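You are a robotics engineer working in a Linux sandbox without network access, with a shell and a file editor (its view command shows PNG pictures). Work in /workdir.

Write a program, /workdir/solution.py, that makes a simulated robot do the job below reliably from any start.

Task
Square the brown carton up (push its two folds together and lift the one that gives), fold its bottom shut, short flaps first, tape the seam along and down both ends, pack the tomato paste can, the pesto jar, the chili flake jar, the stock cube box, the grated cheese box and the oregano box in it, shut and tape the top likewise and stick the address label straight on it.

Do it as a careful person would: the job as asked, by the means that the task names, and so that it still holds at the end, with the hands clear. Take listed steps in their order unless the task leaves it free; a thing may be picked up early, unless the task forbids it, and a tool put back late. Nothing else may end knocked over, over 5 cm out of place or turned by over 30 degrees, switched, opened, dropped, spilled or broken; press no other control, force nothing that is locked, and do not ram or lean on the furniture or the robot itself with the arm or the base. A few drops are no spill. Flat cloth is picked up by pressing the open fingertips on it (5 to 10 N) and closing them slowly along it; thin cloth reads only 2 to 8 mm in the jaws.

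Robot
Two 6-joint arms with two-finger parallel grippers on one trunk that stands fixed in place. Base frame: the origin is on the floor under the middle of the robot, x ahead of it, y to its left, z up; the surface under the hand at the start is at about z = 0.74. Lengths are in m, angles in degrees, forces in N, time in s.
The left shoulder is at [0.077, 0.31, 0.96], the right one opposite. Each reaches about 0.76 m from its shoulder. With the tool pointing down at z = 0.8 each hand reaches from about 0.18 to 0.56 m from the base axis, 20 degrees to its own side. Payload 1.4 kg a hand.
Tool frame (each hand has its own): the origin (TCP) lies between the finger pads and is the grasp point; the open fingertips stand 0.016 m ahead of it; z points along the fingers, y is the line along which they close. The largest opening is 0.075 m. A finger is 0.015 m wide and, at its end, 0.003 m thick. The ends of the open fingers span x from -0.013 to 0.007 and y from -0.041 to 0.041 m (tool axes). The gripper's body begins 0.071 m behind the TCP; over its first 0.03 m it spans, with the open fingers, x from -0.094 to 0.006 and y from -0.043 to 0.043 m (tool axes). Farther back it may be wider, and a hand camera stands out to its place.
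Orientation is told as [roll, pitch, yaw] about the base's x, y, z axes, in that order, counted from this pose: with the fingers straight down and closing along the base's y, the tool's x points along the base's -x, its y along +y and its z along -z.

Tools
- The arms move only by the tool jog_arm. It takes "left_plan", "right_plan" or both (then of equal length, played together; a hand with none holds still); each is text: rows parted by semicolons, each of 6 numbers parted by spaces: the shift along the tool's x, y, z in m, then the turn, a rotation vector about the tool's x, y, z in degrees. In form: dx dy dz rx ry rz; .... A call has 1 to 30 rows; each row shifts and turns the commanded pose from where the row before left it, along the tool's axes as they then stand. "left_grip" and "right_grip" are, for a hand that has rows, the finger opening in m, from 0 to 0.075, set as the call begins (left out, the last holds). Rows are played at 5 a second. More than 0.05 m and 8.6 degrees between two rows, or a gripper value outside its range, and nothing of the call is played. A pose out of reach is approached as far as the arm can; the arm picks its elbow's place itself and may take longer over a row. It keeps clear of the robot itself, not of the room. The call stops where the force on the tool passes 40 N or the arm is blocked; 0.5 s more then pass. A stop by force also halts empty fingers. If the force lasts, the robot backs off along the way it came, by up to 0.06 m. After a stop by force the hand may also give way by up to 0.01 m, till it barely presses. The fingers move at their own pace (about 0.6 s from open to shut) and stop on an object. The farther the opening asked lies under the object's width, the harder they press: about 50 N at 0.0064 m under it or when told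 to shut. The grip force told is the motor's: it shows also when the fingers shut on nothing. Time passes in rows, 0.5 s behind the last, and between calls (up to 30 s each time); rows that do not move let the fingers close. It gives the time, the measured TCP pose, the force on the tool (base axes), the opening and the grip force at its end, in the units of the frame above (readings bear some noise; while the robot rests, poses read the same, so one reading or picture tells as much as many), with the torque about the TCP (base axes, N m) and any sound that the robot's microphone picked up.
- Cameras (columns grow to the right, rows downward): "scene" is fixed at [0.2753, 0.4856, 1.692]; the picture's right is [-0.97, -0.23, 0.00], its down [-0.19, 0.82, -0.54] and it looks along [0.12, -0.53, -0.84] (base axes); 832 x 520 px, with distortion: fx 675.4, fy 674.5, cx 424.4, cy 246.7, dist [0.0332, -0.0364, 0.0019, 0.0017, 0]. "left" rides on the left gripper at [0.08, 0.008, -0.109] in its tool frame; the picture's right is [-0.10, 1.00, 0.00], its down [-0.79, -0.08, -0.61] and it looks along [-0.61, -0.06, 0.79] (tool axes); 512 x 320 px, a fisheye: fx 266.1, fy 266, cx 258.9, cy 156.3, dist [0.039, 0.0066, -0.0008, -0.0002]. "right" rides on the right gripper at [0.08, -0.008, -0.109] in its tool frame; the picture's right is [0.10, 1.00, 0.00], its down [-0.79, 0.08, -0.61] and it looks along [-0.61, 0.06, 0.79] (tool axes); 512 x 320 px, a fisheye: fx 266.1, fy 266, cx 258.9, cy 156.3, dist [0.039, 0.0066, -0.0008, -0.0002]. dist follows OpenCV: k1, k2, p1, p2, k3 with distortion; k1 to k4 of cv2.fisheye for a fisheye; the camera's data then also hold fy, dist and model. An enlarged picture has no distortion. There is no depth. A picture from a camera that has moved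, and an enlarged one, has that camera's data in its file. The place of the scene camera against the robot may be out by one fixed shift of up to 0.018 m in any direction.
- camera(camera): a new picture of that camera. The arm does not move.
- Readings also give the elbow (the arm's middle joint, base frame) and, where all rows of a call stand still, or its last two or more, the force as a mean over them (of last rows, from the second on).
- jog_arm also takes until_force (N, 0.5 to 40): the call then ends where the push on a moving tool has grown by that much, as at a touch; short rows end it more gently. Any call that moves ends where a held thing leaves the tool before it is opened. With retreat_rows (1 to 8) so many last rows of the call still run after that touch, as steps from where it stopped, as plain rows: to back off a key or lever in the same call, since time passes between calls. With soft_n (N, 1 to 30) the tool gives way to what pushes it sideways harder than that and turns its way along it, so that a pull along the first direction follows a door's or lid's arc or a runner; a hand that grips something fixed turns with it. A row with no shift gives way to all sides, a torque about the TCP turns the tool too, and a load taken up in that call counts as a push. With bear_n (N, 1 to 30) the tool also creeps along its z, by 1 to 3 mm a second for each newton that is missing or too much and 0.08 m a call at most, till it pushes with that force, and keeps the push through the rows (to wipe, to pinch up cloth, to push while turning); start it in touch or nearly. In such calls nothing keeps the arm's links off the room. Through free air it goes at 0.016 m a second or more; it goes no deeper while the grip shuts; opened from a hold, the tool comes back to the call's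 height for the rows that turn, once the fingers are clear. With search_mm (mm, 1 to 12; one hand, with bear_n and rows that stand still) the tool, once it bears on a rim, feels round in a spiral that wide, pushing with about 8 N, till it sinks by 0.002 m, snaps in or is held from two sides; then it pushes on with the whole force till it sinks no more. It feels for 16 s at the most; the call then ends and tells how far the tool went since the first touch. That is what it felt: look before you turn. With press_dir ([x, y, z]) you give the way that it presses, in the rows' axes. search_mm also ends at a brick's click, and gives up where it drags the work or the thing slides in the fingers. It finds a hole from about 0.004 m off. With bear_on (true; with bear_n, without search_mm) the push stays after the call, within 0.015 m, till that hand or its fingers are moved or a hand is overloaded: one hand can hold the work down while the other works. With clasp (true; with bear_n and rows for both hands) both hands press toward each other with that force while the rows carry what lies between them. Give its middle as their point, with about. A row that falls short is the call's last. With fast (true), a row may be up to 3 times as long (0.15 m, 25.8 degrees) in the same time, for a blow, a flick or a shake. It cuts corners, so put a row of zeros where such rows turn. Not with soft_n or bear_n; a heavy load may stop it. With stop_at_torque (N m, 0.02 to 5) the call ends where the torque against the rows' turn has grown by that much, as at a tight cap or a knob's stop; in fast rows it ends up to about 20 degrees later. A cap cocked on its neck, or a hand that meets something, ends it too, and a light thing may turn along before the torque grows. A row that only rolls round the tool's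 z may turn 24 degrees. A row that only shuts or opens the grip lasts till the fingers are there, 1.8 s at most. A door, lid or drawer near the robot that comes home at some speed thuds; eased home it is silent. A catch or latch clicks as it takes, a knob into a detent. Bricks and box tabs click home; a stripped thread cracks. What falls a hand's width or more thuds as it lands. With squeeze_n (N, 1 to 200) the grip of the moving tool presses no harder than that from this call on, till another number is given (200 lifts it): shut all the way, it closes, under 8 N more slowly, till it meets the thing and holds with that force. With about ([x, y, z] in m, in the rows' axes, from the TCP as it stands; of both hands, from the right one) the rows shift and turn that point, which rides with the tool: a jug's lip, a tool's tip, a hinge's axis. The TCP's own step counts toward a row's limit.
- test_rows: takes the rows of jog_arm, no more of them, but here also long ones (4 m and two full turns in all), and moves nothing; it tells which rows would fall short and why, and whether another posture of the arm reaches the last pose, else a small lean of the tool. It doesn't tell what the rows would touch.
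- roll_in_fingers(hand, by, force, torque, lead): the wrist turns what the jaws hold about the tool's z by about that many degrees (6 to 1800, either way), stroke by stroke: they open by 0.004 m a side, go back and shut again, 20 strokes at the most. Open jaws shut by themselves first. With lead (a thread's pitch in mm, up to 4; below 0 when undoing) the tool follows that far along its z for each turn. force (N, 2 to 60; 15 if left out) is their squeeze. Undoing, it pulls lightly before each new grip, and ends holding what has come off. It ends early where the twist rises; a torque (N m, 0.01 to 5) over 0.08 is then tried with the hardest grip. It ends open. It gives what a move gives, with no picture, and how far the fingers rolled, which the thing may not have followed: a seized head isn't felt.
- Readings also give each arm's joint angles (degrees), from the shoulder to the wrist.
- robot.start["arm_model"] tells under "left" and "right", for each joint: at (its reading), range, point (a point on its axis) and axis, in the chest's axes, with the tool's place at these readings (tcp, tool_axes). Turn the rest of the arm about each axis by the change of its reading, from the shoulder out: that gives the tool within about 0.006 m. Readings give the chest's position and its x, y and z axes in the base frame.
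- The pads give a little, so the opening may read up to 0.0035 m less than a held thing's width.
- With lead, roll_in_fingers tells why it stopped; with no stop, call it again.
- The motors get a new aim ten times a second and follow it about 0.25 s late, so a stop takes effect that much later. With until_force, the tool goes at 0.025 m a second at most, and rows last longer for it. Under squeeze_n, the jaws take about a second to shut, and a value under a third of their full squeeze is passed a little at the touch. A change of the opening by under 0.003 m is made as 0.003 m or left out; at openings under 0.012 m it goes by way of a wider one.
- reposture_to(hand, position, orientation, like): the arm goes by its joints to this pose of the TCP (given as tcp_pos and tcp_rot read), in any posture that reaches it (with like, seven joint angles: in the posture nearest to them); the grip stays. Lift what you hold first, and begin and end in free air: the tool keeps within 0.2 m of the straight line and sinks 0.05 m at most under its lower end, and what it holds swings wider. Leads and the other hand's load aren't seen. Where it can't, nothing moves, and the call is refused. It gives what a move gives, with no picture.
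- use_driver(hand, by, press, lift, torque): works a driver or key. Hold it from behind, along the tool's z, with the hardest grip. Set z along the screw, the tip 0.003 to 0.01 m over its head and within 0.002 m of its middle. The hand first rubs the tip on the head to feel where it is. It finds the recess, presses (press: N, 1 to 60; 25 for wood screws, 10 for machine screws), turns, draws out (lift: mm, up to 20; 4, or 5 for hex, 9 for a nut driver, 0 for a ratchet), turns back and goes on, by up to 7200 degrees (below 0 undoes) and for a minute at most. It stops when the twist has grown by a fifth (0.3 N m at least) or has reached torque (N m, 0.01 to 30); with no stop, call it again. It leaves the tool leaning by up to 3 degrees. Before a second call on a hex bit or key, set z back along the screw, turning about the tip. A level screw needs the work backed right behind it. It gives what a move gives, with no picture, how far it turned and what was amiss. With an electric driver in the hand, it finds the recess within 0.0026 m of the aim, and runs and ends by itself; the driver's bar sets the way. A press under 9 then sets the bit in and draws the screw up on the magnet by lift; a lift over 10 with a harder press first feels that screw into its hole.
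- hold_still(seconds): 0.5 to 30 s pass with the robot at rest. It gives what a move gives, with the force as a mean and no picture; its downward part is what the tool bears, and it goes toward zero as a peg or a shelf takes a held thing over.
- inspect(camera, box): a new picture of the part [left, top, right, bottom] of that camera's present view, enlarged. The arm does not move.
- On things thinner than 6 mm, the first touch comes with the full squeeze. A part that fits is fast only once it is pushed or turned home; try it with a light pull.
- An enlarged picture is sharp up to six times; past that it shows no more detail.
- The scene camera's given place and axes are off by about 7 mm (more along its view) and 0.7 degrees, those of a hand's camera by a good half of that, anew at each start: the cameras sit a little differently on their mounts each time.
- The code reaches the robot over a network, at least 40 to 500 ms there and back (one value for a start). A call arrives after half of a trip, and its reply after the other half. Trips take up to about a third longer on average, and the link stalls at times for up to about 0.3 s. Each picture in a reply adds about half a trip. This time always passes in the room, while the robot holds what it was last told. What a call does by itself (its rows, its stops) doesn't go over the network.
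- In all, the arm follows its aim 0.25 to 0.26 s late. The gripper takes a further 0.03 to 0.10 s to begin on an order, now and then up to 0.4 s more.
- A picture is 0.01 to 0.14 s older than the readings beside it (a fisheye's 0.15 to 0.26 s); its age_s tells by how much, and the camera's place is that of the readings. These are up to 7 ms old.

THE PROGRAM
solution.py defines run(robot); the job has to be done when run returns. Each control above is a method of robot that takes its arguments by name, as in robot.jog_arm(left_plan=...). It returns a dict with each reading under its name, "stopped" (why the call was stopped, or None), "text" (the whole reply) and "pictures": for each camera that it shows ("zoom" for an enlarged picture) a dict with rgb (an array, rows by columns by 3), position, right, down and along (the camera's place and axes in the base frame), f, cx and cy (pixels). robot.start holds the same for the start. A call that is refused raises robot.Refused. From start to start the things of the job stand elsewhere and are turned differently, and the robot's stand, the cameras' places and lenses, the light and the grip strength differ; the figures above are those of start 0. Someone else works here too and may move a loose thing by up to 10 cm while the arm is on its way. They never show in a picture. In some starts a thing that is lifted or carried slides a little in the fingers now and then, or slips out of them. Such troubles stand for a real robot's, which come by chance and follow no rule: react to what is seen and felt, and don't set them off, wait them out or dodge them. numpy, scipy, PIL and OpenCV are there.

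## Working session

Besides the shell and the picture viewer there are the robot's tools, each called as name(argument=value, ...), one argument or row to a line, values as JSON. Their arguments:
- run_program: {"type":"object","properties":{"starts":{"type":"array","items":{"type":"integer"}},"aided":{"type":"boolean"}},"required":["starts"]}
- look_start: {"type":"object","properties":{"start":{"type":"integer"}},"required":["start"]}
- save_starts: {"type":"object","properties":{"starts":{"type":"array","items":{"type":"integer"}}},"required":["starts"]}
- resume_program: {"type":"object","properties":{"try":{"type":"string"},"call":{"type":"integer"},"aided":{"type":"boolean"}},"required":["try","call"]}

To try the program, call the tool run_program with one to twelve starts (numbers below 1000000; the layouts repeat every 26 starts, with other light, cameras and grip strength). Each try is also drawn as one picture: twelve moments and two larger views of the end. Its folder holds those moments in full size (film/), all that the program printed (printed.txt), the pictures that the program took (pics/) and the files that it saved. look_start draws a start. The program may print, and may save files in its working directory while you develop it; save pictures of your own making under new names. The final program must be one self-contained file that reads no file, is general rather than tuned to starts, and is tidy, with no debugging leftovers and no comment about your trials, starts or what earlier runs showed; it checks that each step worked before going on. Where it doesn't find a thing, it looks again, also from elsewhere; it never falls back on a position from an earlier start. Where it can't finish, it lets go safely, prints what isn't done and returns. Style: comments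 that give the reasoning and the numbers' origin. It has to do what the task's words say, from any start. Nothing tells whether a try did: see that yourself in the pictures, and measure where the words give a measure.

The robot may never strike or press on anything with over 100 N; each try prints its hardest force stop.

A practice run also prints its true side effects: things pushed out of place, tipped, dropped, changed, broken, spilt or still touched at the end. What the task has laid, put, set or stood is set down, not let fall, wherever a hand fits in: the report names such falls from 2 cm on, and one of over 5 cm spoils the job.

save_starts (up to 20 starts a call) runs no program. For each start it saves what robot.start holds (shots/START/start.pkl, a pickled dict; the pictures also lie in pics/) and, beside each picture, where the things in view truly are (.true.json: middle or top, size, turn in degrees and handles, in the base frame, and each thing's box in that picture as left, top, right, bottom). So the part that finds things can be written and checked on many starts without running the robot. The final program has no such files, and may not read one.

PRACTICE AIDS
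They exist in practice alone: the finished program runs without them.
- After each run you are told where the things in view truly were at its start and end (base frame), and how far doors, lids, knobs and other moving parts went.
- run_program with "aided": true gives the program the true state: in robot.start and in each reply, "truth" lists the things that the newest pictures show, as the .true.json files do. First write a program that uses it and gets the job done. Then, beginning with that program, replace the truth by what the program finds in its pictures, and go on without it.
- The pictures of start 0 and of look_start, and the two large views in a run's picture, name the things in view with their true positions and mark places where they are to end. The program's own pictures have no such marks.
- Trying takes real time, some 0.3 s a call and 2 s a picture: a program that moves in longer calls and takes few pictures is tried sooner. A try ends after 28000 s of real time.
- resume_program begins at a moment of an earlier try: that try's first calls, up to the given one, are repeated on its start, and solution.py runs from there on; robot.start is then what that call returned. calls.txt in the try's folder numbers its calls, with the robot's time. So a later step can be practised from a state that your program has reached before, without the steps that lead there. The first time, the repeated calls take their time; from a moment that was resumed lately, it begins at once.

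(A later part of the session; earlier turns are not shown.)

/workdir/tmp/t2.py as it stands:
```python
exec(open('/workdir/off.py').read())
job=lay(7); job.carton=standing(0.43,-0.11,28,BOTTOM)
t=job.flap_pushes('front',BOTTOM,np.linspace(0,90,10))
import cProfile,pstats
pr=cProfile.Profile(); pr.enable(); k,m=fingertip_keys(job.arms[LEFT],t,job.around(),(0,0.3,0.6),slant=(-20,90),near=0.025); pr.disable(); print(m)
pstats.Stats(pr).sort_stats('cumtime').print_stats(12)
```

```bash
cd /workdir && wc -l src/*.py && cat mk.sh && cat exp/dev2.py && cat exp/t2.py && ls runs | tail -12
```

```text
    97 src/body.py
   296 src/bot.py
    84 src/cam.py
    71 src/find.py
    96 src/fit.py
   117 src/flaps.py
   198 src/job.py
   182 src/kin.py
    80 src/label.py
    65 src/main.py
   213 src/pack.py
   111 src/plan.py
   196 src/see.py
   154 src/shape.py
   171 src/square.py
    82 src/survey.py
   190 src/tape.py
   190 src/turn.py
  2593 total
#!/bin/bash
cd /workdir; cat src/{kin,cam,shape,fit,body,bot,see,find,plan,job,survey,square,turn,flaps,tape,pack,label,main}.py "$@" > solution.py


# ---------------- dev helpers ----------------
import pickle, builtins, time, sys, json, traceback
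np.set_printoptions(precision=3,suppress=True,linewidth=200)
def print(*a,**k):
    with open('out.txt','a') as f: builtins.print(*a,file=f,**k)
def mm(v,k=1000): return ','.join('%d'%round(x*k) for x in v)
_call=Bot.call
def _logged(self,name,**k):
    r=_call(self,name,**k); self.n=getattr(self,'n',0)+1
    if not hasattr(self,'truth'): self.truth={t['name']:t for t in self.robot.start.get('truth',[])}
    if 'truth' in r: self.now={t['name']:t for t in r['truth']}; self.truth.update(self.now)
    for a in r:
        if 'reach' in a or 'short' in a: print('   !',self.n,a,r[a])
        elif ('sound' in a or 'heard' in a) and 'rip' not in str(r[a]): print('<%d %s>'%(self.n,str(r[a])[:24]),end='')
    if r.get('stopped'): print('   STOP',self.n,r['stopped'][:70]); self.stop={a:b for a,b in r.items() if a!='pictures'}
    return r
Bot.call=_logged
def true_state(job,near):
    """True carton (aided runs) as a Carton, tilt off that rest, from the newest truth."""
    T=getattr(job.bot,'now',{}); sh=near.shear; flaps=dict(near.flaps); names=[]
    if 'brown carton back wall' in T: sh=180-T['brown carton back wall']['now']
    for n in ('left wall','right wall'):
        if 'brown carton '+n in T: sh=T['brown carton '+n]['now']
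    for w in WALLS:
        names.append('brown carton'+('' if w=='front' else ' %s wall'%w))
        for e,n in ((-1,'bottom'),(1,'top')):
            names.append('brown carton %s %s flap'%(w,n))
            if names[-1] in T and 'now' in T[names[-1]]: flaps[w,e]=T[names[-1]]['now']
    if sum(n in T for n in names)<3: return None
    def res(x):
        P=carton_panels(near.T@small_pose(x*[1,1,1,100,100,100]),sh,flaps)
        return np.concatenate([p[0][:3,3]-T[n]['centre'] for n,p in zip(names,P) if n in T]+[x*1e-3])
    F=near.T@small_pose(least_squares(res,np.zeros(6)).x*[1,1,1,100,100,100])
    C=Carton((*F[:2,3],math.degrees(math.atan2(-F[0,0],F[1,0]))),near.turns,sh,flaps)
    return C,np.linalg.norm(rotvec(F[:3,:3]@C.T[:3,:3].T))
def state(C): return 'k%d %s,%.0f sh%.0f '%(C.turns,mm(C.place[:2]),C.place[2],C.shear)+'/'.join(','.join('%.0f'%C.angle(w,e) for w in WALLS) for e in (BOTTOM,TOP))
def off(C,t):
    if not t: return ''
    d=np.abs(np.r_[(C.place-t[0].place)*(250,250,.5),(C.shear-t[0].shear)/4,[(C.angle(*f)-t[0].angle(*f))/9 for f in FLAPS],t[1]/3])
    return '| TRUE '+state(t[0])+' t%.0f'%t[1] if d.max()>1 else ''
def exerted(arm,at=None):
    at=arm.goal.at if at is None else at
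    J=jacobian(arm.hand,arm.q,apply(forward(arm.hand,arm.q),at))[:3]; w=vec(.1,.1,.1,1,1,1)
    tau=STIFFNESS*np.radians(arm.aim-arm.q)
    if arm.weight: tau=tau-arm.weight[0]*jacobian(arm.hand,arm.q,apply(forward(arm.hand,arm.q),arm.weight[1]))[2]
    return np.linalg.lstsq(J.T*w[:,None],tau*w,rcond=None)[0]
VERBOSE=set()
def short(a):
    if isinstance(a,float): return '%.3g'%a
    if isinstance(a,dict): return '{'+' '.join(short(v) for v in a.values())+'}'
    if isinstance(a,(list,tuple,np.ndarray)): return '('+','.join(short(v) for v in a)+')'
    return str(a)
def keep_views(job,views,tag):
    pickle.dump(([{a:b for a,b in v.__dict__.items() if a not in('smooth','screens')} for v in views],getattr(job.bot,'now',None)),open('views_%04d_%s.pkl'%(job.bot.n,tag),'wb'))
def trace(what,job,*a):
    if what=='glance': print('[glance %s %d d%s]'%(a[0][:5],100*a[1],mm(a[2][:2])),end=''); return
    n=job.n if what=='steer' else job.bot.n
    if what=='steer' and 'steer' in VERBOSE: print(' '.join(mm(job.arms[h].miss(k))+'F'+mm(exerted(job.arms[h]),1) for h,k in zip(*a)),end=' | ')
    if what=='note': print(n,*map(short,a))
    if what=='found':
        name,score,T=a; t=job.bot.truth.get({'label':'address label','gun board':'packing board'}.get(name,name))
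        print('[%s %d%s]'%(name.split()[0],100*score,' e'+mm(T[:2,3]-t['centre'][:2]) if t else ''),end='')
    if what=='carton':
        fits,views=a; _,sh,C=max(fits,key=first); keep_views(job,views,'carton'); t=true_state(job,C)
        print(n,'LOOK%d'%(100*sh),mm([f[0] for f in fits],1),state(C),off(C,t))
    if what=='over':
        views,sh,C=a; keep_views(job,views,'over'); pickle.dump((job.carton.place,job.carton.shear,job.carton.flaps),open('over_%04d.pkl'%n,'wb')); print('[over %d d%s]'%(100*sh,mm((C.place-job.carton.place)*(1,1,.001))),end='')
    if what=='spy' and 'spy' in VERBOSE:
        t=true_state(job,job.carton); print(n,'  spy',state(t[0])+' t%.0f'%t[1] if t else '',' '.join(mm(r.miss()) for r in job.arms.values()))
class _P(pickle.Pickler):
    def persistent_id(self,o): return 'C:'+o.__name__ if isinstance(o,type) and globals().get(o.__name__) is o and o.__module__==Job.__module__ else None
class _U(pickle.Unpickler):
    def persistent_load(self,p): return globals()[p[2:]]
def save(job,name):
    r,rep=job.bot.robot,job.bot.reply; job.bot.robot=None; job.bot.reply={k:v for k,v in rep.items() if k!='pictures'}
    with open('ck_%.2f_%.4f.pkl'%(rep['t'],rep['left_tcp_pos'][0]),'wb') as f: _P(f).dump(job)
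    job.bot.robot,job.bot.reply=r,rep; print('== %s: call %d t %.0f cpu %.0f'%(name,job.bot.n,rep['t'],time.process_time()))
def load(robot):
    import glob
    t,x=robot.start['t'],robot.start['left_tcp_pos'][0]
    if t==0: job=Job(robot); job.stage=0
    else:
        def d(f): a=f.split('ck_')[1][:-4].split('_'); return abs(float(a[0])-t)+300*abs(float(a[1])-x)
        f=min(sorted(glob.glob('/workdir/runs/*/ck_*.*_*.pkl'))[::-1],key=d); print('resume',f[14:],'%.2f'%d(f))
        job=_U(open(f,'rb')).load(); job.bot.robot=robot; job.bot.n0=job.bot.n; job.__dict__.setdefault('taken',None)
    JOB[0]=job
    return job
def guarded(f):
    def run(robot):
        try: f(robot)
        except Exception as e: print('FAILED',repr(e)[:200],' < '.join('%s:%d'%(f.name,f.lineno) for f in traceback.extract_tb(e.__traceback__)[::-1][:7]))
    return run
def split_calls(when,rows=2,spy=True):
    """From now on, calls for which when(n) holds are sent a few rows at a time, with the readings printed."""
    play=Bot.play
    def parts(self,aims,grips=None,**o):
        if not when(self): return play(self,aims,grips,**o)
        for i in range(0,max(map(len,aims.values())),rows):
            play(self,{h:q[i:i+rows] for h,q in aims.items()},grips,**o)
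            s=' '.join('%s %s F%s R%s'%(h[0],mm(apply(self.arms[h].tool(),self.arms[h].goal.at)),mm(exerted(self.arms[h]),1),mm(self.reply[h+'_wrist_force'],1)) for h in aims)
            t=spy and true_state(JOB[0],JOB[0].carton)
            print('   ',i,s,state(t[0])[:22]+' t%.0f'%t[1] if t else '')
    Bot.play=parts
JOB=[None]
def go_on(robot,last=99):
    job=load(robot); S=stages(job)
    while job.stage<=min(last,len(S)-1):
        name,done,attempt=S[job.stage]; was=job.bot.__dict__.get('n')
        if not accomplish(job,done,attempt): print('GAVE UP',name); return job
        job.stage+=1
        if job.bot.n!=was: save(job,'%d %s'%(job.stage-1,name))
    job.park(*HANDS); print('END'); return job
_play0=Bot.play
def _play1(self,aims,grips=None,**o):
    was={h:self.arms[h].aim for h in aims}
    try: return _play0(self,aims,grips,**o)
    except Trouble as t:
        if not hasattr(self,'stop'): raise
        import re
        m=re.search(r'row (\d+)',str(t)); i=int(m.group(1)) if m else 1
        for h,q in aims.items():
            q=[was[h]]+q
            print('    ',h[0],len(q)-1,'rows; aims',*[mm(a,1) for a in q[max(i-2,0):i+1]],'read',mm(self.stop[h+'_joint angles'],1),'tcp',mm(self.stop[h+'_tcp_pos']),'F',mm(self.stop[h+'_wrist_force'],1),'from',mm(q[0],1))
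        raise
Bot.play=_play1
@guarded
def run(robot): go_on(robot)
094_start7
095_start12
096_start52
096_start53
096_start54
096_start55
096_start56
096_start57
096_start58
096_start59
097_start53
098_start53
```

```bash
cd /workdir && cat src/label.py src/main.py
```

```text
LABEL_LENGTH, LABEL_WIDTH, LABEL_HEIGHT = 0.114, 0.076, TABLE + 0.075
BITE = 0.012                        # of the 0.02 that overhang the feeder's bar
# The pinched edge's way along and over the label: in to it and, peeling, up and back.
TO_LABEL, PEEL = ((-0.035, 0.015), (-0.025, 0), (-0.02, 0), (-0.008, 0), (0, 0)), ((-0.004, 0.01), (-0.012, 0.03), (-0.03, 0.06), (-0.05, 0.1))
# Likewise over its place on the carton.  It hangs from the fingers, and its far end takes hold at 0.075.
LAYING = ((0.035, 0.11), (0.035, 0.095), (0.035, 0.085), (0.034, 0.075), (0.026, 0.06), (0.017, 0.045), (0.01, 0.03), (0.006, 0.018))
AWAY = ((-0.01, 0.02), (-0.03, 0.03), (-0.04, 0.06))


def pinches(edge, way, pitch, twist):
    """Keys with the label between the fingertips; `edge` is the middle of its near edge, x along it."""
    R = edge[:3, :3] @ rot(Y, pitch) @ rot(Z, -twist) @ np.column_stack([Y, Z, X])
    return [key_at(apply(edge, (x + BITE, 0, z)), R, TIP) for x, z in way]


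def label_place(carton):
    """As on the instruction card: lengthwise in the middle of the near long flap."""
    return pose(carton.middle + (HALF[2] + 0.001) * Z - LABEL_LENGTH / 2 * carton.along - 0.042 * carton.across, rot(Z, carton.place[2] + 90))


def label_near(views, edge, reach, angles=(0,)):
    """Score and pose of the label, looked for round the one with that edge."""
    middle = apply(edge, (LABEL_LENGTH / 2, 0, 0))
    return find(views, [part(0, 0, middle[2], LABEL_LENGTH, LABEL_WIDTH, WHITE)], middle[:2] - reach, middle[:2] + reach, yaw_of(edge) + np.array(angles))


def stick_label(job, carton):
    """The right hand peels the label off and lays it; the left pins it down and then presses it on all along."""
    bot, left, right, place = job.bot, job.arms[LEFT], job.arms[RIGHT], label_place(carton)

    def ease(keys, gap, solids):
        return min(min(right.margin(key) / 10, clearance(arm_balls(RIGHT, key.T, gap), solids) / 0.005, 1) for key in keys)

    def stance(pitch, twist):
        return min(ease(pinches(job.label, TO_LABEL[::4] + PEEL[-1:], pitch, twist), 0.022, job.around('label', 'feeder') + carton.panels),
                   ease(pinches(place, LAYING[::7] + AWAY[1:], 35, twist), 0.012, job.around() + carton.panels)) - abs(twist) / 200

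    merit, pitch, twist = max(((stance(*option), *option) for option in itertools.product((32, 38, 26), (0, 10, 20, 30, -10, -20))), key=first)
    yield merit
    laying = pinches(place, LAYING, 35, twist)
    touches = [Touch(apply(place, (x, 0, 0)), -Z, -7 * Z, carton.panels) for x in (0.07, 0.05, 0.025, 0.008, 0.1)]
    touches[0].avoid = arm_balls(RIGHT, laying[-1].T, 0.012)
    (pin, *dabs), merit = fingertip_keys(left, touches, job.around())
    yield merit
    yield
    trace('note', job, 'label', pitch, twist)  #D
    taking = pinches(job.label, TO_LABEL, pitch, twist)
    job.park(LEFT)
    job.travel({RIGHT: taking[0].T}, {RIGHT: 0.022}, rest=2)
    bot.steer({RIGHT: taking[1:]}, step=0.01)
    bot.move({RIGHT: [right.goal]}, {RIGHT: 0.0}, rest=4)
    bot.move({RIGHT: pinches(job.label, PEEL, pitch, twist)}, step=0.006)
    right.load = np.array([(*apply(inv(right.goal.T), apply(right.goal.T, (0, 0, 0.035)) - drop * Z), 0.03) for drop in (0, 0.04)])
    job.travel({RIGHT: laying[0].T}, rest=2)
    right.load = None
    bot.steer({RIGHT: laying[1:]}, step=0.01)
    bot.travel({LEFT: eased(pin, 0.03 * Z).T}, job.everything(), {LEFT: 0.0})
    bot.move({LEFT: [eased(pin, -0.002 * Z), pin]}, step=0.008)
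    bot.move({RIGHT: [right.goal]}, {RIGHT: 0.012}, rest=3)
    bot.move({RIGHT: pinches(place, AWAY, 35, twist)}, step=0.005)
    job.park(RIGHT)
    for dab in dabs:
        bot.move({LEFT: [eased(left.goal), eased(left.goal, 0.015 * Z), eased(dab, 0.015 * Z), eased(dab, -0.002 * Z), dab]}, step=0.008)
    bot.move({LEFT: [eased(left.goal), eased(left.goal, 0.04 * Z)]})
    job.park(LEFT)


def label_carton(job, liked):
    points = apply(job.label, [(x, y, 0) for x in (0, 0.057, 0.114) for y in (-0.05, 0.05)])
    find_label(job, job.look(RIGHT, points, 2, distance=0.26), points[:, :2].mean(0) - 0.13, points[:, :2].mean(0) + 0.13)
    job.do(stick_label, liked)
    job.look_at_carton()
    place = label_place(job.carton)
    views = job.look(RIGHT, apply(place, [(x, y, 0) for x in (0, 0.114) for y in (-0.04, 0.04)]), 2, distance=0.26)
    score, T = label_near(views, place, 0.05, range(-30, 31, 2))
    trace('note', job, 'label seen', score, wrap(yaw_of(T) - yaw_of(place), 180))  #D
    if score > 0.3:
        job.label_skew = abs(wrap(yaw_of(T) - yaw_of(place), 180))


def stages(job):
    """The job in order: each step's name, a check whether it is done, and a try at it.

    The places named (x, y, phi) are the middles of the regions in which the arms reach all that the step needs.
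    """
    def rests(turns):
        return lambda: job.carton.turns == turns

    def folded(walls, end, angle):
        return lambda: min(job.carton.angle(wall, end) for wall in walls) > angle

    def lane(x):
        return [(x, job.carton.place[1], 0)]

    def by_the_goods():
        return [(job.table_edge + 0.06, 0.05, 0)]

    return [
        ('find the things', lambda: 'clutter' not in job.things, lambda: survey(job)),
        ('open the carton', lambda: job.carton.shear > 45, lambda: job.do(opening, lane(0.5))),
        ('stand it bottom up', rests(1), lambda: turn_on(job, [(0.42, -0.06, 0)])),
        ('square it', lambda: abs(job.carton.shear - 90) < 7, lambda: job.do(twist_square, [(0.42, -0.06, 0)])),
        # The short flaps have to spring back to about level, or the long ones would jam on them.
        ('fold the short bottom flaps', folded(SHORT, BOTTOM, 78), lambda: job.do(fold, [(0.42, -0.06, 0)], SHORT, BOTTOM, 147)),
        ('fold the long bottom flaps', folded(LONG, BOTTOM, 42), lambda: job.do(fold, [(0.45, -0.11, 36)], LONG, BOTTOM, 90)),
        ('tape the bottom', folded(LONG, BOTTOM, 80), lambda: seal(job, BOTTOM, [(0.47, -0.12, 30), (0.46, -0.11, 10), (0.48, -0.07, 38)])),
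        ('lay it on its back', rests(2), lambda: turn_on(job, lane(0.52))),
        ('stand it on its bottom', rests(3), lambda: turn_on(job, by_the_goods())),
        *(('pack the ' + name, lambda name=name: name in job.packed, lambda: pack(job, by_the_goods())) for name in GOODS),
        ('fold the short top flaps', folded(SHORT, TOP, 55), lambda: job.do(fold, [(0.42, -0.06, 22)], SHORT, TOP, 107)),
        ('fold the long top flaps', folded(LONG, TOP, 42), lambda: job.do(close_top, [(0.44, -0.06, 26)])),
        ('tape the top', folded(LONG, TOP, 80), lambda: seal(job, TOP, [(0.5, -0.135, 8), (0.535, -0.08, 18)])),
        ('put the tape gun back', lambda: job.gun_home is None, lambda: return_gun(job)),
        ('stick the label on', lambda: job.label_skew is not None, lambda: label_carton(job, [(0.48, -0.1, 0)]))]


def accomplish(job, done, attempt):
    """Try a step till it is seen to be done; after a mishap get clear and see how the carton stands."""
    mishap = False
    for _ in range(5):
        try:
            if mishap:
                job.withdraw()
                if 'clutter' not in job.things:
                    job.look_at_carton()
            mishap = False
            if not done():
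                attempt()
        except (Trouble, job.bot.robot.Refused) as trouble:
            print('Backing off:', trouble)
            mishap = True
        if not mishap and done():
            return True
    return False


def run(robot):
    job = Job(robot)
    todo = stages(job)
    while todo and accomplish(job, *todo[0][1:]):
        del todo[0]
    job.park(*HANDS)
    print('Not done: ' + ', '.join(name for name, _, _ in todo) if todo else 'All done.')
```

```bash
cd /workdir && cat src/bot.py src/job.py
```

```text
class Trouble(Exception):
    """A step did not work out; the message says what was seen or felt."""


STIFFNESS = vec(400, 400, 400, 12, 12, 12)      # N m per rad, command against reading
FLEX = vec(0, 0.05, 0.03, 0.5, 0.5, 0.3)        # degrees per N m, reading against the true joint
GIVE = np.degrees(1 / STIFFNESS) + FLEX
# What calibration may find: six joint offsets (degrees); shift (m) and turn (degrees) of the whole arm,
# counted at the fingertips in a middle posture, where the readings are best; the same of the camera
# on the hand.  Means and spreads come from pictures of things whose places were known.
ERROR_MEAN = vec(0, 0.15, -0.2, 0.5, 0, 0, 0.002, 0.0014, 0.0044, 0, -0.4, 0, 0.0005, -0.002, 0.0015, -0.3, 0, 0)
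ERROR_SPREAD = vec(0.5, 0.6, 0.6, 2.7, 1.5, 2.2, 0.002, 0.002, 0.0012, 0.3, 0.4, 0.1, 0.003, 0.003, 0.004, 0.35, 0.25, 0.25)
JOINT_STEP = vec(2.5, 2.5, 2.5, 4, 4, 8)        # degrees that move the hand by about 15 mm
NO_FORCE = NO_SHIFT = np.zeros(3)


def small_pose(x):
    return pose(x[:3], from_rotvec(x[3:6]))


def read_pose(reply, hand):
    return pose(reply[hand + '_tcp_pos'], rpy_to_axes(reply[hand + '_tcp_rot']))


class Key:
    """A true tool pose, with the force the tool is to exert there at the point `at` (tool frame).

    Along `firm`, the normal of a surface that does not yield, that surface sets the place.
    """

    def __init__(self, T, force=NO_FORCE, at=TIP, firm=NO_FORCE):
        self.T, self.force, self.at, self.firm = T, np.asarray(force, float), np.asarray(at, float), firm

    def towards(self, other, s):
        """The way to another key, on which the point `at` goes straight."""
        R = blend(self.T, other.T, s)[:3, :3]
        point = (1 - s) * apply(self.T, other.at) + s * apply(other.T, other.at)
        return Key(pose(point - R @ other.at, R), self.force + s * (other.force - self.force), other.at)


class Arm:
    """Turns motor readings into true poses and wished poses into motor commands."""

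    def __init__(self, hand, start):
        self.hand, self.error = hand, ERROR_MEAN.copy()
        self.lens = View(start['pictures'][hand])
        self.lens.hide(carried(hand_balls(OPEN), read_pose(start, hand)))
        self.mount = inv(read_pose(start, hand)) @ self.lens.T
        self.q = self.aim = inverse(hand, read_pose(start, hand))
        self.gap = self.grip = OPEN
        self.load, self.weight = None, None     # what it holds: balls, and (newtons, place), tool frame
        self.goal = Key(self.tool())

    def shoulder(self, error):
        middle = pose((0.42, 0.28 * SIDE[self.hand], 0.88), DOWN)
        return pose(middle[:3, 3]) @ small_pose(error[6:12]) @ pose(-forward(self.hand, inverse(self.hand, middle) + error[:6])[:3, 3])

    def bent(self):
        """The readings plus what the links yield to their weight and to the load the motors hold."""
        return self.q + FLEX * (weight_torques(self.hand, self.q) + STIFFNESS * np.radians(self.q - self.aim))

    def tool(self, q=None, error=None):
        error = self.error if error is None else error
        return self.shoulder(error) @ forward(self.hand, (self.bent() if q is None else q) + error[:6])

    def camera(self, q=None, error=None):
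        error = self.error if error is None else error
        return self.tool(q, error) @ self.mount @ small_pose(error[12:])

    def command(self, key):
        """Motor angles for a key: the soft joints are aimed beyond it by what the forces bend them."""
        q = inverse(self.hand, inv(self.shoulder(self.error)) @ key.T)
        torque = jacobian(self.hand, q, apply(key.T, key.at))[:3].T @ key.force
        if self.weight:
            torque += self.weight[0] * jacobian(self.hand, q, apply(key.T, self.weight[1]))[2]
        return q - self.error[:6] - FLEX * weight_torques(self.hand, q) + GIVE * torque

    def margin(self, key):
        """Degrees left to the arm's limits; each 2 mm left to the robot's body count as one."""
        q = self.command(key if isinstance(key, Key) else Key(key))
        margin = joint_margin(q)
        return margin if margin < 0 else min(margin, 500 * body_room(arm_balls(self.hand, forward(self.hand, q), 0.04)) + 1)

    def miss(self, key=None):
        """Where the tool's point is, counted from where the key wants it."""
        key = key or self.goal
        return apply(self.tool(), key.at) - apply(key.T, key.at)

    def holds(self, width):
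        """Whether the fingers stand on something that wide; the pads give by up to 3.5 mm."""
        return -0.005 < self.gap - width < 0.003

    def balls(self, T=None, gap=None):
        return arm_balls(self.hand, self.goal.T if T is None else T, self.gap if gap is None else gap, self.load)


class Bot:
    """Both arms: moves given as true poses, and pictures with their true cameras."""

    def __init__(self, robot):
        self.robot, self.reply = robot, robot.start
        self.arms = {h: Arm(h, robot.start) for h in HANDS}

    def call(self, name, **arguments):
        reply = getattr(self.robot, name)(**arguments)
        if 'left_tcp_pos' in reply:
            self.reply = reply
            for hand, arm in self.arms.items():
                arm.q, arm.gap = inverse(hand, read_pose(reply, hand)), reply[hand + '_finger_gap']
        return reply

    def picture(self, camera, reply=None):
        view = View((reply or self.call('camera', camera=camera))['pictures'][camera])
        view.hand = camera if camera in HANDS else None
        if view.hand:
            view.q = self.arms[camera].bent()
            view.T = self.arms[camera].camera()
        view.hide(np.vstack([arm.balls(arm.tool()) for arm in self.arms.values()]))
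        return view

    def play(self, aims, grips=None, **options):
        """Send motor angles, one set a row; raises Trouble if the arms are stopped."""
        for hand, grip in (grips or {}).items():
            self.arms[hand].grip = grip
            options[hand + '_grip'] = grip
        for first in range(0, max(map(len, aims.values())), 30):
            for hand, rows in aims.items():
                poses = [forward(hand, q) for q in [self.arms[hand].aim] + rows[first:first + 30]]
                steps = [inv(a) @ b for a, b in zip(poses, poses[1:])]
                options[hand + '_plan'] = ';'.join('%.6f %.6f %.6f %.4f %.4f %.4f' % (*D[:3, 3], *rotvec(D[:3, :3]))
                                                   for D in steps)
            reply = self.call('jog_arm', **options)
            stopped = reply['stopped'] or next((name for name in reply if 'out of reach' in name), None)
            for hand, rows in aims.items():
                self.arms[hand].aim = rows[first:first + 30][-1]
            if stopped:
                self.regain(*aims)
                raise Trouble(stopped)

    def regain(self, *hands):
        """After a stop the robot's command is no longer known; set it anew to where the arm stands."""
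        for hand in hands:
            arm, reading = self.arms[hand], self.reply
            arm.aim = arm.q
            try:
                self.call('reposture_to', hand=hand, position=reading[hand + '_tcp_pos'],
                          orientation=reading[hand + '_tcp_rot'], like=reading[hand + '_joint angles'])
            except self.robot.Refused:
                pass
            arm.goal = Key(arm.tool())

    def follow(self, aims, grips=None, step=0.045, turn=8.0, rest=0, **options):
        """Go through motor angles by the joints, in as many rows as step (m) and turn (degrees) ask."""
        count = max(map(len, aims.values()))
        ways = {h: [self.arms[h].aim] + q + [q[-1]] * (count - len(q)) for h, q in aims.items()}
        rows = {h: [] for h in ways}
        for i in range(count):
            n = 1
            while True:
                parts = {h: np.linspace(w[i], w[i + 1], n + 1) for h, w in ways.items()}
                worst = max(stride(forward(h, a), forward(h, b), step, turn)
                            for h, p in parts.items() for a, b in zip(p, p[1:]))
                if worst <= 1:
                    break
                n = max(n + 1, int(n * worst))
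            for h in rows:
                rows[h] += list(parts[h][1:])
        self.play({h: r + r[-1:] * rest for h, r in rows.items()}, grips, **options)

    def move(self, paths, grips=None, step=0.02, turn=6.0, rest=0, **options):
        """Go straight from key to key, both hands in step."""
        count = max(map(len, paths.values()))
        keys = {h: [self.arms[h].goal] + [k if isinstance(k, Key) else Key(k) for k in p + p[-1:] * (count - len(p))]
                for h, p in paths.items()}
        aims = {h: [] for h in keys}
        for i in range(count):
            n = math.ceil(max(max(stride(k[i].T, k[i + 1].T, step, turn),
                                  np.linalg.norm(k[i + 1].force - k[i].force) / 4, 1) for k in keys.values()) - 1e-6)
            for h, k in keys.items():
                for j in range(n):
                    key = k[i].towards(k[i + 1], (j + 1) / n)
                    if self.arms[h].margin(key) < 0.2:
                        raise Trouble('the %s hand cannot reach %s' % (h, np.round(key.T[:3, 3], 2)))
                    aims[h].append(self.arms[h].command(key))
        for h, k in keys.items():
            self.arms[h].goal = k[-1]
        self.follow(aims, grips, rest=rest, **options)

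    def steer(self, paths, gain=0.8, limit=0.025, step=0.02):
        """Go key by key, and aim each beyond its place by what the ones before were missed.

        A newton more than reckoned bends a wrist by up to 5 mm at the fingertip; this takes it out again.
        """
        trims = {h: np.zeros(3) for h in paths}
        for keys in zip(*paths.values()):
            self.move({h: [Key(shifted(k.T, trims[h]), k.force, k.at)] for h, k in zip(paths, keys)}, step=step)
            for hand, key in zip(paths, keys):
                miss = self.arms[hand].miss(key)
                if np.linalg.norm(miss) > 0.032:
                    raise Trouble('the %s hand is held up at %s' % (hand, np.round(apply(key.T, key.at), 2)))
                trim = trims[hand] - gain * miss
                trim -= key.firm * (key.firm @ trim)
                trims[hand] = trim * min(1.0, limit / (np.linalg.norm(trim) + 1e-9))
            trace('steer', self, paths, keys)  #D

    def travel(self, goals, obstacles, grips=None, room=0.025, rest=0):
        """Go by the joints to far poses, round the obstacles and the other arm."""
        ways = {h: self.route(h, T, obstacles, room, (grips or {}).get(h)) for h, T in goals.items()}
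        if len(goals) == 2 and not (all(ways.values()) and self.pass_each_other(ways)):
            for hand in sorted(goals, key=lambda h: ways[h] is None):
                self.travel({hand: goals[hand]}, obstacles, grips and {h: grips[h] for h in grips if h == hand}, room, rest)
            return
        for hand, way in ways.items():
            if way is None:
                raise Trouble('no free way for the %s hand to %s' % (hand, np.round(goals[hand][:3, 3], 2)))
        for hand, T in goals.items():
            self.arms[hand].goal = Key(T)
        self.follow({h: [self.arms[h].command(Key(T)) for T in w[1:]] for h, w in ways.items()}, grips, rest=rest)

    def pass_each_other(self, ways):
        count = max(map(len, ways.values()))
        padded = {h: w + w[-1:] * (count - len(w)) for h, w in ways.items()}
        for i in range(count - 1):
            legs = [[self.arms[h].balls(forward(h, q)) for q in np.linspace(inverse(h, w[i]), inverse(h, w[i + 1]), 12)]
                    for h, w in padded.items()]
            if min(apart(a, b) for a, b in zip(*legs)) < 0.02:
                return False
        return True

    def route(self, hand, goal, obstacles, room, grip=None):
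        """Poses to pass through, or None.  Near its ends a way may be as tight as those ends are."""
        arm, other = self.arms[hand], self.arms[OTHER[hand]].balls()
        start, gap = arm.goal.T, max(arm.gap, grip or 0)
        if arm.margin(goal) < 0.5:
            return None

        def free(T):
            balls = arm.balls(T, gap)
            return min(clearance(balls, obstacles), apart(balls, other) - 0.01, body_room(balls) + 0.015)

        ends = [(T[:3, 3], free(T)) for T in (start, goal)]

        def is_open(q):
            T = forward(hand, q)
            return free(T) >= min([room] + [c - 0.002 + 0.1 * np.linalg.norm(T[:3, 3] - p) for p, c in ends])

        def grow(tree, target):
            """Lead the way that ends nearest to the target on towards it; tells whether it got there."""
            way = min(tree, key=lambda w: np.linalg.norm((w[-1] - target) / JOINT_STEP))
            leg = joint_leg(way[-1], target)[1:]
            reached = list(itertools.takewhile(is_open, leg))
            if reached and arm.margin(forward(hand, reached[-1])) > 1:
                tree.append(way + reached[-1:])
                return len(reached) == len(leg)

        def shortest(way):
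            skips = (i for i in range(len(way) - 1, 1, -1) if all(map(is_open, joint_leg(way[0], way[i]))))
            return way[:1] + shortest(way[next(skips, 1):]) if len(way) > 2 else way

        # Two trees of ways grow from the ends till they can be joined: at first each climbs to where there is
        # most room, then they branch by chance, mostly near their ends or an easy posture.
        rng, trees = np.random.default_rng(0), ([[inverse(hand, start)]], [[inverse(hand, goal)]])
        if all(map(is_open, joint_leg(trees[0][0][0], trees[1][0][0]))):
            return [start, goal]
        climbed = [start, goal]
        for attempt in range(900):
            side = attempt % 2
            near, far = trees[side], trees[1 - side]
            if attempt < 16:
                climbed[side] = way_up(arm, climbed[side], gap, arm.load, obstacles, 0.015)[-1]
                target = inverse(hand, climbed[side])
            else:
                around = near[rng.integers(len(near))][-1] if rng.random() < 0.7 else inverse(hand, parked(hand))
                target = np.clip(around + rng.normal(size=6) * JOINT_STEP * rng.choice((2, 6)), Q_LOW + 6, Q_HIGH - 6)
            grow(near, target)
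            if grow(far, near[-1][-1]):
                way = shortest((near[-1] + far[-1][-2::-1])[::1 - 2 * side])
                return [start] + [forward(hand, q) for q in way[1:-1]] + [goal]
        return None

    def wait(self, seconds):
        self.call('hold_still', seconds=seconds)


def parked(hand):
    return pose([0.3, 0.42 * SIDE[hand], 1.06], rot(Z, 10 * SIDE[hand]) @ rot(Y, -30) @ DOWN)


def stride(A, B, step, turn):
    """How many rows of that size lie between two poses."""
    D = inv(A) @ B
    return max(np.linalg.norm(D[:3, 3]) / step, np.linalg.norm(rotvec(D[:3, :3])) / turn)
def joint_leg(a, b):
    return np.linspace(a, b, int(max(np.abs(b - a) / JOINT_STEP)) + 2)


TRUNK = [box((0.02, 0, 0.83), (0.25, 0.8, 0.05)), box((0.0, 0, 1.3), (0.06, 0.06, 0.9))]     # shelf and mast
TABLE_TOP = box((0.6, 0, TABLE - 0.02), (0.9, 2.0, 0.04))
BOARD_TOP = TABLE + 0.009           # of the two wooden boards that the goods and the tape gun lie on
AMPLE = 0.55                        # a merit with which a step is carried out as the carton stands


def rate(step, floor=-np.inf):
    """Let a step plan, and return its least merit (1 is ample, under 0 fails).

    A step is a generator: it yields merits while it plans, then None, and then moves the arms.
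    """
    worst = 2.0
    for merit in step:
        if merit is None or min(worst, merit) <= floor:
            return worst if merit is None else min(worst, merit)
        worst = min(worst, merit)
    return worst


def perform(step):
    for _ in step:
        pass


def best_of(steps, count=14):
    """Of (label, step) in the order of liking, the first with ample merit or else the best: merit, label, step."""
    best = (0.0, None, None)
    for label, step in itertools.islice(steps, count):
        merit = rate(step, best[0] + 0.05 * bool(best[0]))
        if merit > best[0] + 0.05 * bool(best[0]):
            best = (merit, label, step)
        if merit > AMPLE:
            break
    return best


def area(low, high, height):
    return np.array([(x, y, height) for x in np.linspace(low[0], high[0], 8) for y in np.linspace(low[1], high[1], 8)])


def wall_at(y):
    """The room's wall at the table's right end."""
    return box((0.5, y - 0.1, 1.1), (1.6, 0.2, 1.0))


class Job:
    """What is known of the table, and the ways to look at it."""

    def __init__(self, robot):
        self.bot = Bot(robot)
        self.arms = self.bot.arms
        self.carton = self.gun = self.gun_home = self.label = self.label_skew = self.table_edge = None
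        self.packed = {}            # name: pose in the carton
        self.taken = None           # name of the one in the left hand, and the tool's pose where it was gripped
        self.goods_seen = False     # whether nothing has gone amiss since the last look at the goods
        # Solids of all else around.  Till they are found, keep over 0.1 m and short of the instruction card.
        self.things = {'clutter': box((0.6, 0, TABLE + 0.05), (0.9, 2.0, 0.1)), 'card': box((0.82, 0, 0.95), (0.4, 1.2, 0.4)),
                       'wall': wall_at(-0.66)}

    def around(self, *but):
        """All that the arms must keep clear of, except the carton and the things named."""
        return TRUNK + [TABLE_TOP] + self.others(*but)

    def others(self, *but):
        return [solid for name, solid in self.things.items() if name not in but]

    def everything(self):
        return self.around() + (self.carton.panels if self.carton else [])

    def travel(self, goals, grips=None, rest=0):
        self.bot.travel(goals, self.everything(), grips, rest=rest)

    def park(self, *hands):
        if hands:
            self.travel({h: parked(h) for h in hands})

    def withdraw(self):
        """Out of whatever the hands have run into: ease off, draw back along the fingers and upward, and park."""
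        for hand, arm in self.arms.items():
            if arm.gap < 0.003:
                arm.load = arm.weight = None
            for back in (0.0, 0.015, 0.025, 0.04):
                # Fingers that are shut on a flap would drag the carton along.
                grip = {hand: 0.02} if arm.load is None and arm.grip == 0 and arm.gap > 0.0015 else None
                try:
                    self.bot.move({hand: [eased(arm.goal, back * unit(Z - 1.2 * arm.goal.T[:3, 2]))]}, grip, step=0.01, rest=2)
                except Trouble:
                    continue
        self.park(*HANDS)

    def room(self, carton, frames=None):
        """Merit of the carton's place, or of its poses on a way: 15 mm from other things is ample."""
        edges = np.vstack([apply(F, half * (a, 0, b)) for F, half in carton.panels for a in np.linspace(-1, 1, 9) for b in (-1, 0, 1)])
        balls = np.column_stack([apply(inv(carton.T), edges), np.full(len(edges), BOARD / 2)])
        return min(clearance(carried(balls, T), self.others() + [SHELF]) for T in frames or [carton.T]) / 0.015

    def footing(self, carton):
        """Merit of its stand on the table.  A corner may overhang, the more the broader the carton stands."""
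        walls = np.vstack([apply(F, half * CORNERS) for F, half in carton.panels[::3]])
        return (walls[:, 0].min() - self.table_edge + (0.005, 0.025, 0.005, 0.05)[carton.turns]) / 0.015

    def look(self, hand, points, count=1, direction=-Z, distance=0.3, earlier=()):
        """Pictures from `count` places that between them show the points, above all those not yet well seen."""
        arm, views = self.arms[hand], []
        for _ in range(count):
            wanted = np.ones(len(points))
            for view in [*earlier, *views]:
                near = np.linalg.norm(points - view.T[:3, 3], axis=1) < 1.4 * distance
                wanted *= np.where(near & view.shows(points), 0.3, 1)
            aside = 0.3 * rot(Z, 137 * (len(earlier) + len(views))) @ X * bool(earlier or views)
            self.travel({hand: vantage(arm, points, wanted, unit(direction) + aside, distance, self.everything(),
                                       self.arms[OTHER[hand]].balls())}, {hand: OPEN}, rest=2)
            views.append(self.bot.picture(hand))
            views[-1].screens = self.carton.panels if self.carton else []
        return views

    def seek(self, hand, name, views, parts, low, high, angles=(0,), taken=(), enough=0.3, cell=0.003):
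        """Find a thing in the views; if it is not clearly there, look from elsewhere and add to them."""
        for more in (0, 1, 1, 2):
            if more:
                views += self.look(hand, area(low, high, parts[0][0][0][2, 3]), more, earlier=views)
            score, T = find(views, parts, low, high, angles, taken, cell)
            trace('found', self, name, score, T)  #D
            if score > enough:
                return T
        raise Trouble('the %s is not to be seen' % name)

    def look_at_carton(self, *guesses):
        """See with the empty hands how the carton stands, in one of the ways guessed; the first is the likeliest."""
        guesses, views, hands = guesses or [self.carton], [], [h for h in HANDS if self.arms[h].load is None]
        # Where a hand stands, the carton is not.
        both = np.vstack([arm.balls() for arm in self.arms.values()])
        obstacles = self.around() + [panel for guess in guesses for panel in guess.panels if clearance(both, [panel]) > 0]
        points = np.vstack([guess.corners for guess in guesses])
        self.park(*(h for h in HANDS if h not in hands))
        for ahead, distance, enough in ((0.35, 0.38, 0.72), (0.9, 0.44, 0.66), (0.0, 0.32, 0.55)):
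            goals, avoid = {}, np.array([(*guesses[0].middle[:2], z, 0.01) for z in (0.95, 1.0, 1.05, 1.1, 1.15)])
            avoid = np.vstack([avoid] + [self.arms[h].balls() for h in HANDS if h not in hands])
            for hand in hands:
                goals[hand] = vantage(self.arms[hand], points, np.ones(len(points)), (ahead, -0.8 * SIDE[hand], -1), distance, obstacles, avoid)
                avoid = np.vstack([avoid, self.arms[hand].balls(goals[hand], OPEN)])
            self.bot.travel(goals, obstacles, {h: OPEN for h in hands}, rest=2)
            views += [self.bot.picture(hand) for hand in hands]
            fits = [fit_carton(views, guess) for guess in guesses]
            _, share, carton = max(fits, key=lambda fit: fit[0] + 10 * (fit is fits[0]))
            trace('carton', self, fits, views)  #D
            if share > enough and len(views) > 1:
                self.carton = carton
                return
        raise Trouble('the carton does not stand in any way that was foreseen')

    def places(self, liked, turns=0):
        """The carton at places that have room for it, the nearest to one of the liked ones first."""
        grid = np.array(list(itertools.product(np.arange(self.table_edge + 0.05, 0.61, 0.02), np.arange(-0.24, 0.13, 0.03), range(-24, 43, 6))))
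        scale = vec(1, 0.7, 0.003)
        cost = cdist(grid * scale, np.array(liked) * scale).min(1) + 0.15 * np.linalg.norm((grid - self.carton.place) * scale, axis=1)
        offered = np.zeros((0, 3))
        for place in grid[np.argsort(cost)]:
            # Near neighbours of a place that did not do are skipped, or the search would get nowhere.
            if cdist([place * scale], offered).min(initial=1) > 0.012 + 0.002 * len(offered):
                carton = max((self.carton.at(place + y * Y, turns) for y in (0, 0.012, -0.012)), key=lambda c: min(self.room(c), 1))
                if self.footing(carton) > AMPLE and self.room(carton) > AMPLE:
                    offered = np.vstack([offered, place * scale])
                    yield carton

    def expect(self, step, *outcomes):
        """Carry out a planned step, and then see which of the outcomes it had."""
        try:
            perform(step)
            self.carton = outcomes[0]
        except Trouble as trouble:
            print('Backing off:', trouble)
            self.withdraw()
            outcomes = outcomes[::-1]
        self.look_at_carton(*outcomes)

    def do(self, step, liked, *arguments):
        """Carry out a step.  If the arms cannot where the carton stands, slide it first to where they can."""
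        def by_way_of(there):
            yield from itertools.takewhile(lambda merit: merit is not None, step(self, there, *arguments))
            yield from slide(self, self.carton, there)

        for moves in range(4):
            plan = step(self, self.carton, *arguments)
            here = rate(plan, 0.0)
            trace('note', self, step.__name__, self.carton.place, here)  #D
            if here > (AMPLE if moves == 0 else 0.25) or moves == 3:
                break
            merit, there, move = best_of((carton, by_way_of(carton)) for carton in self.places(liked))
            if there is None or merit < here + 0.15 and here > 0:
                break
            trace('note', self, 'slide', there.place, merit)  #D
            self.expect(move, there, self.carton)
        if here <= 0:
            raise Trouble('the arms find no way to do it')
        perform(plan)
```

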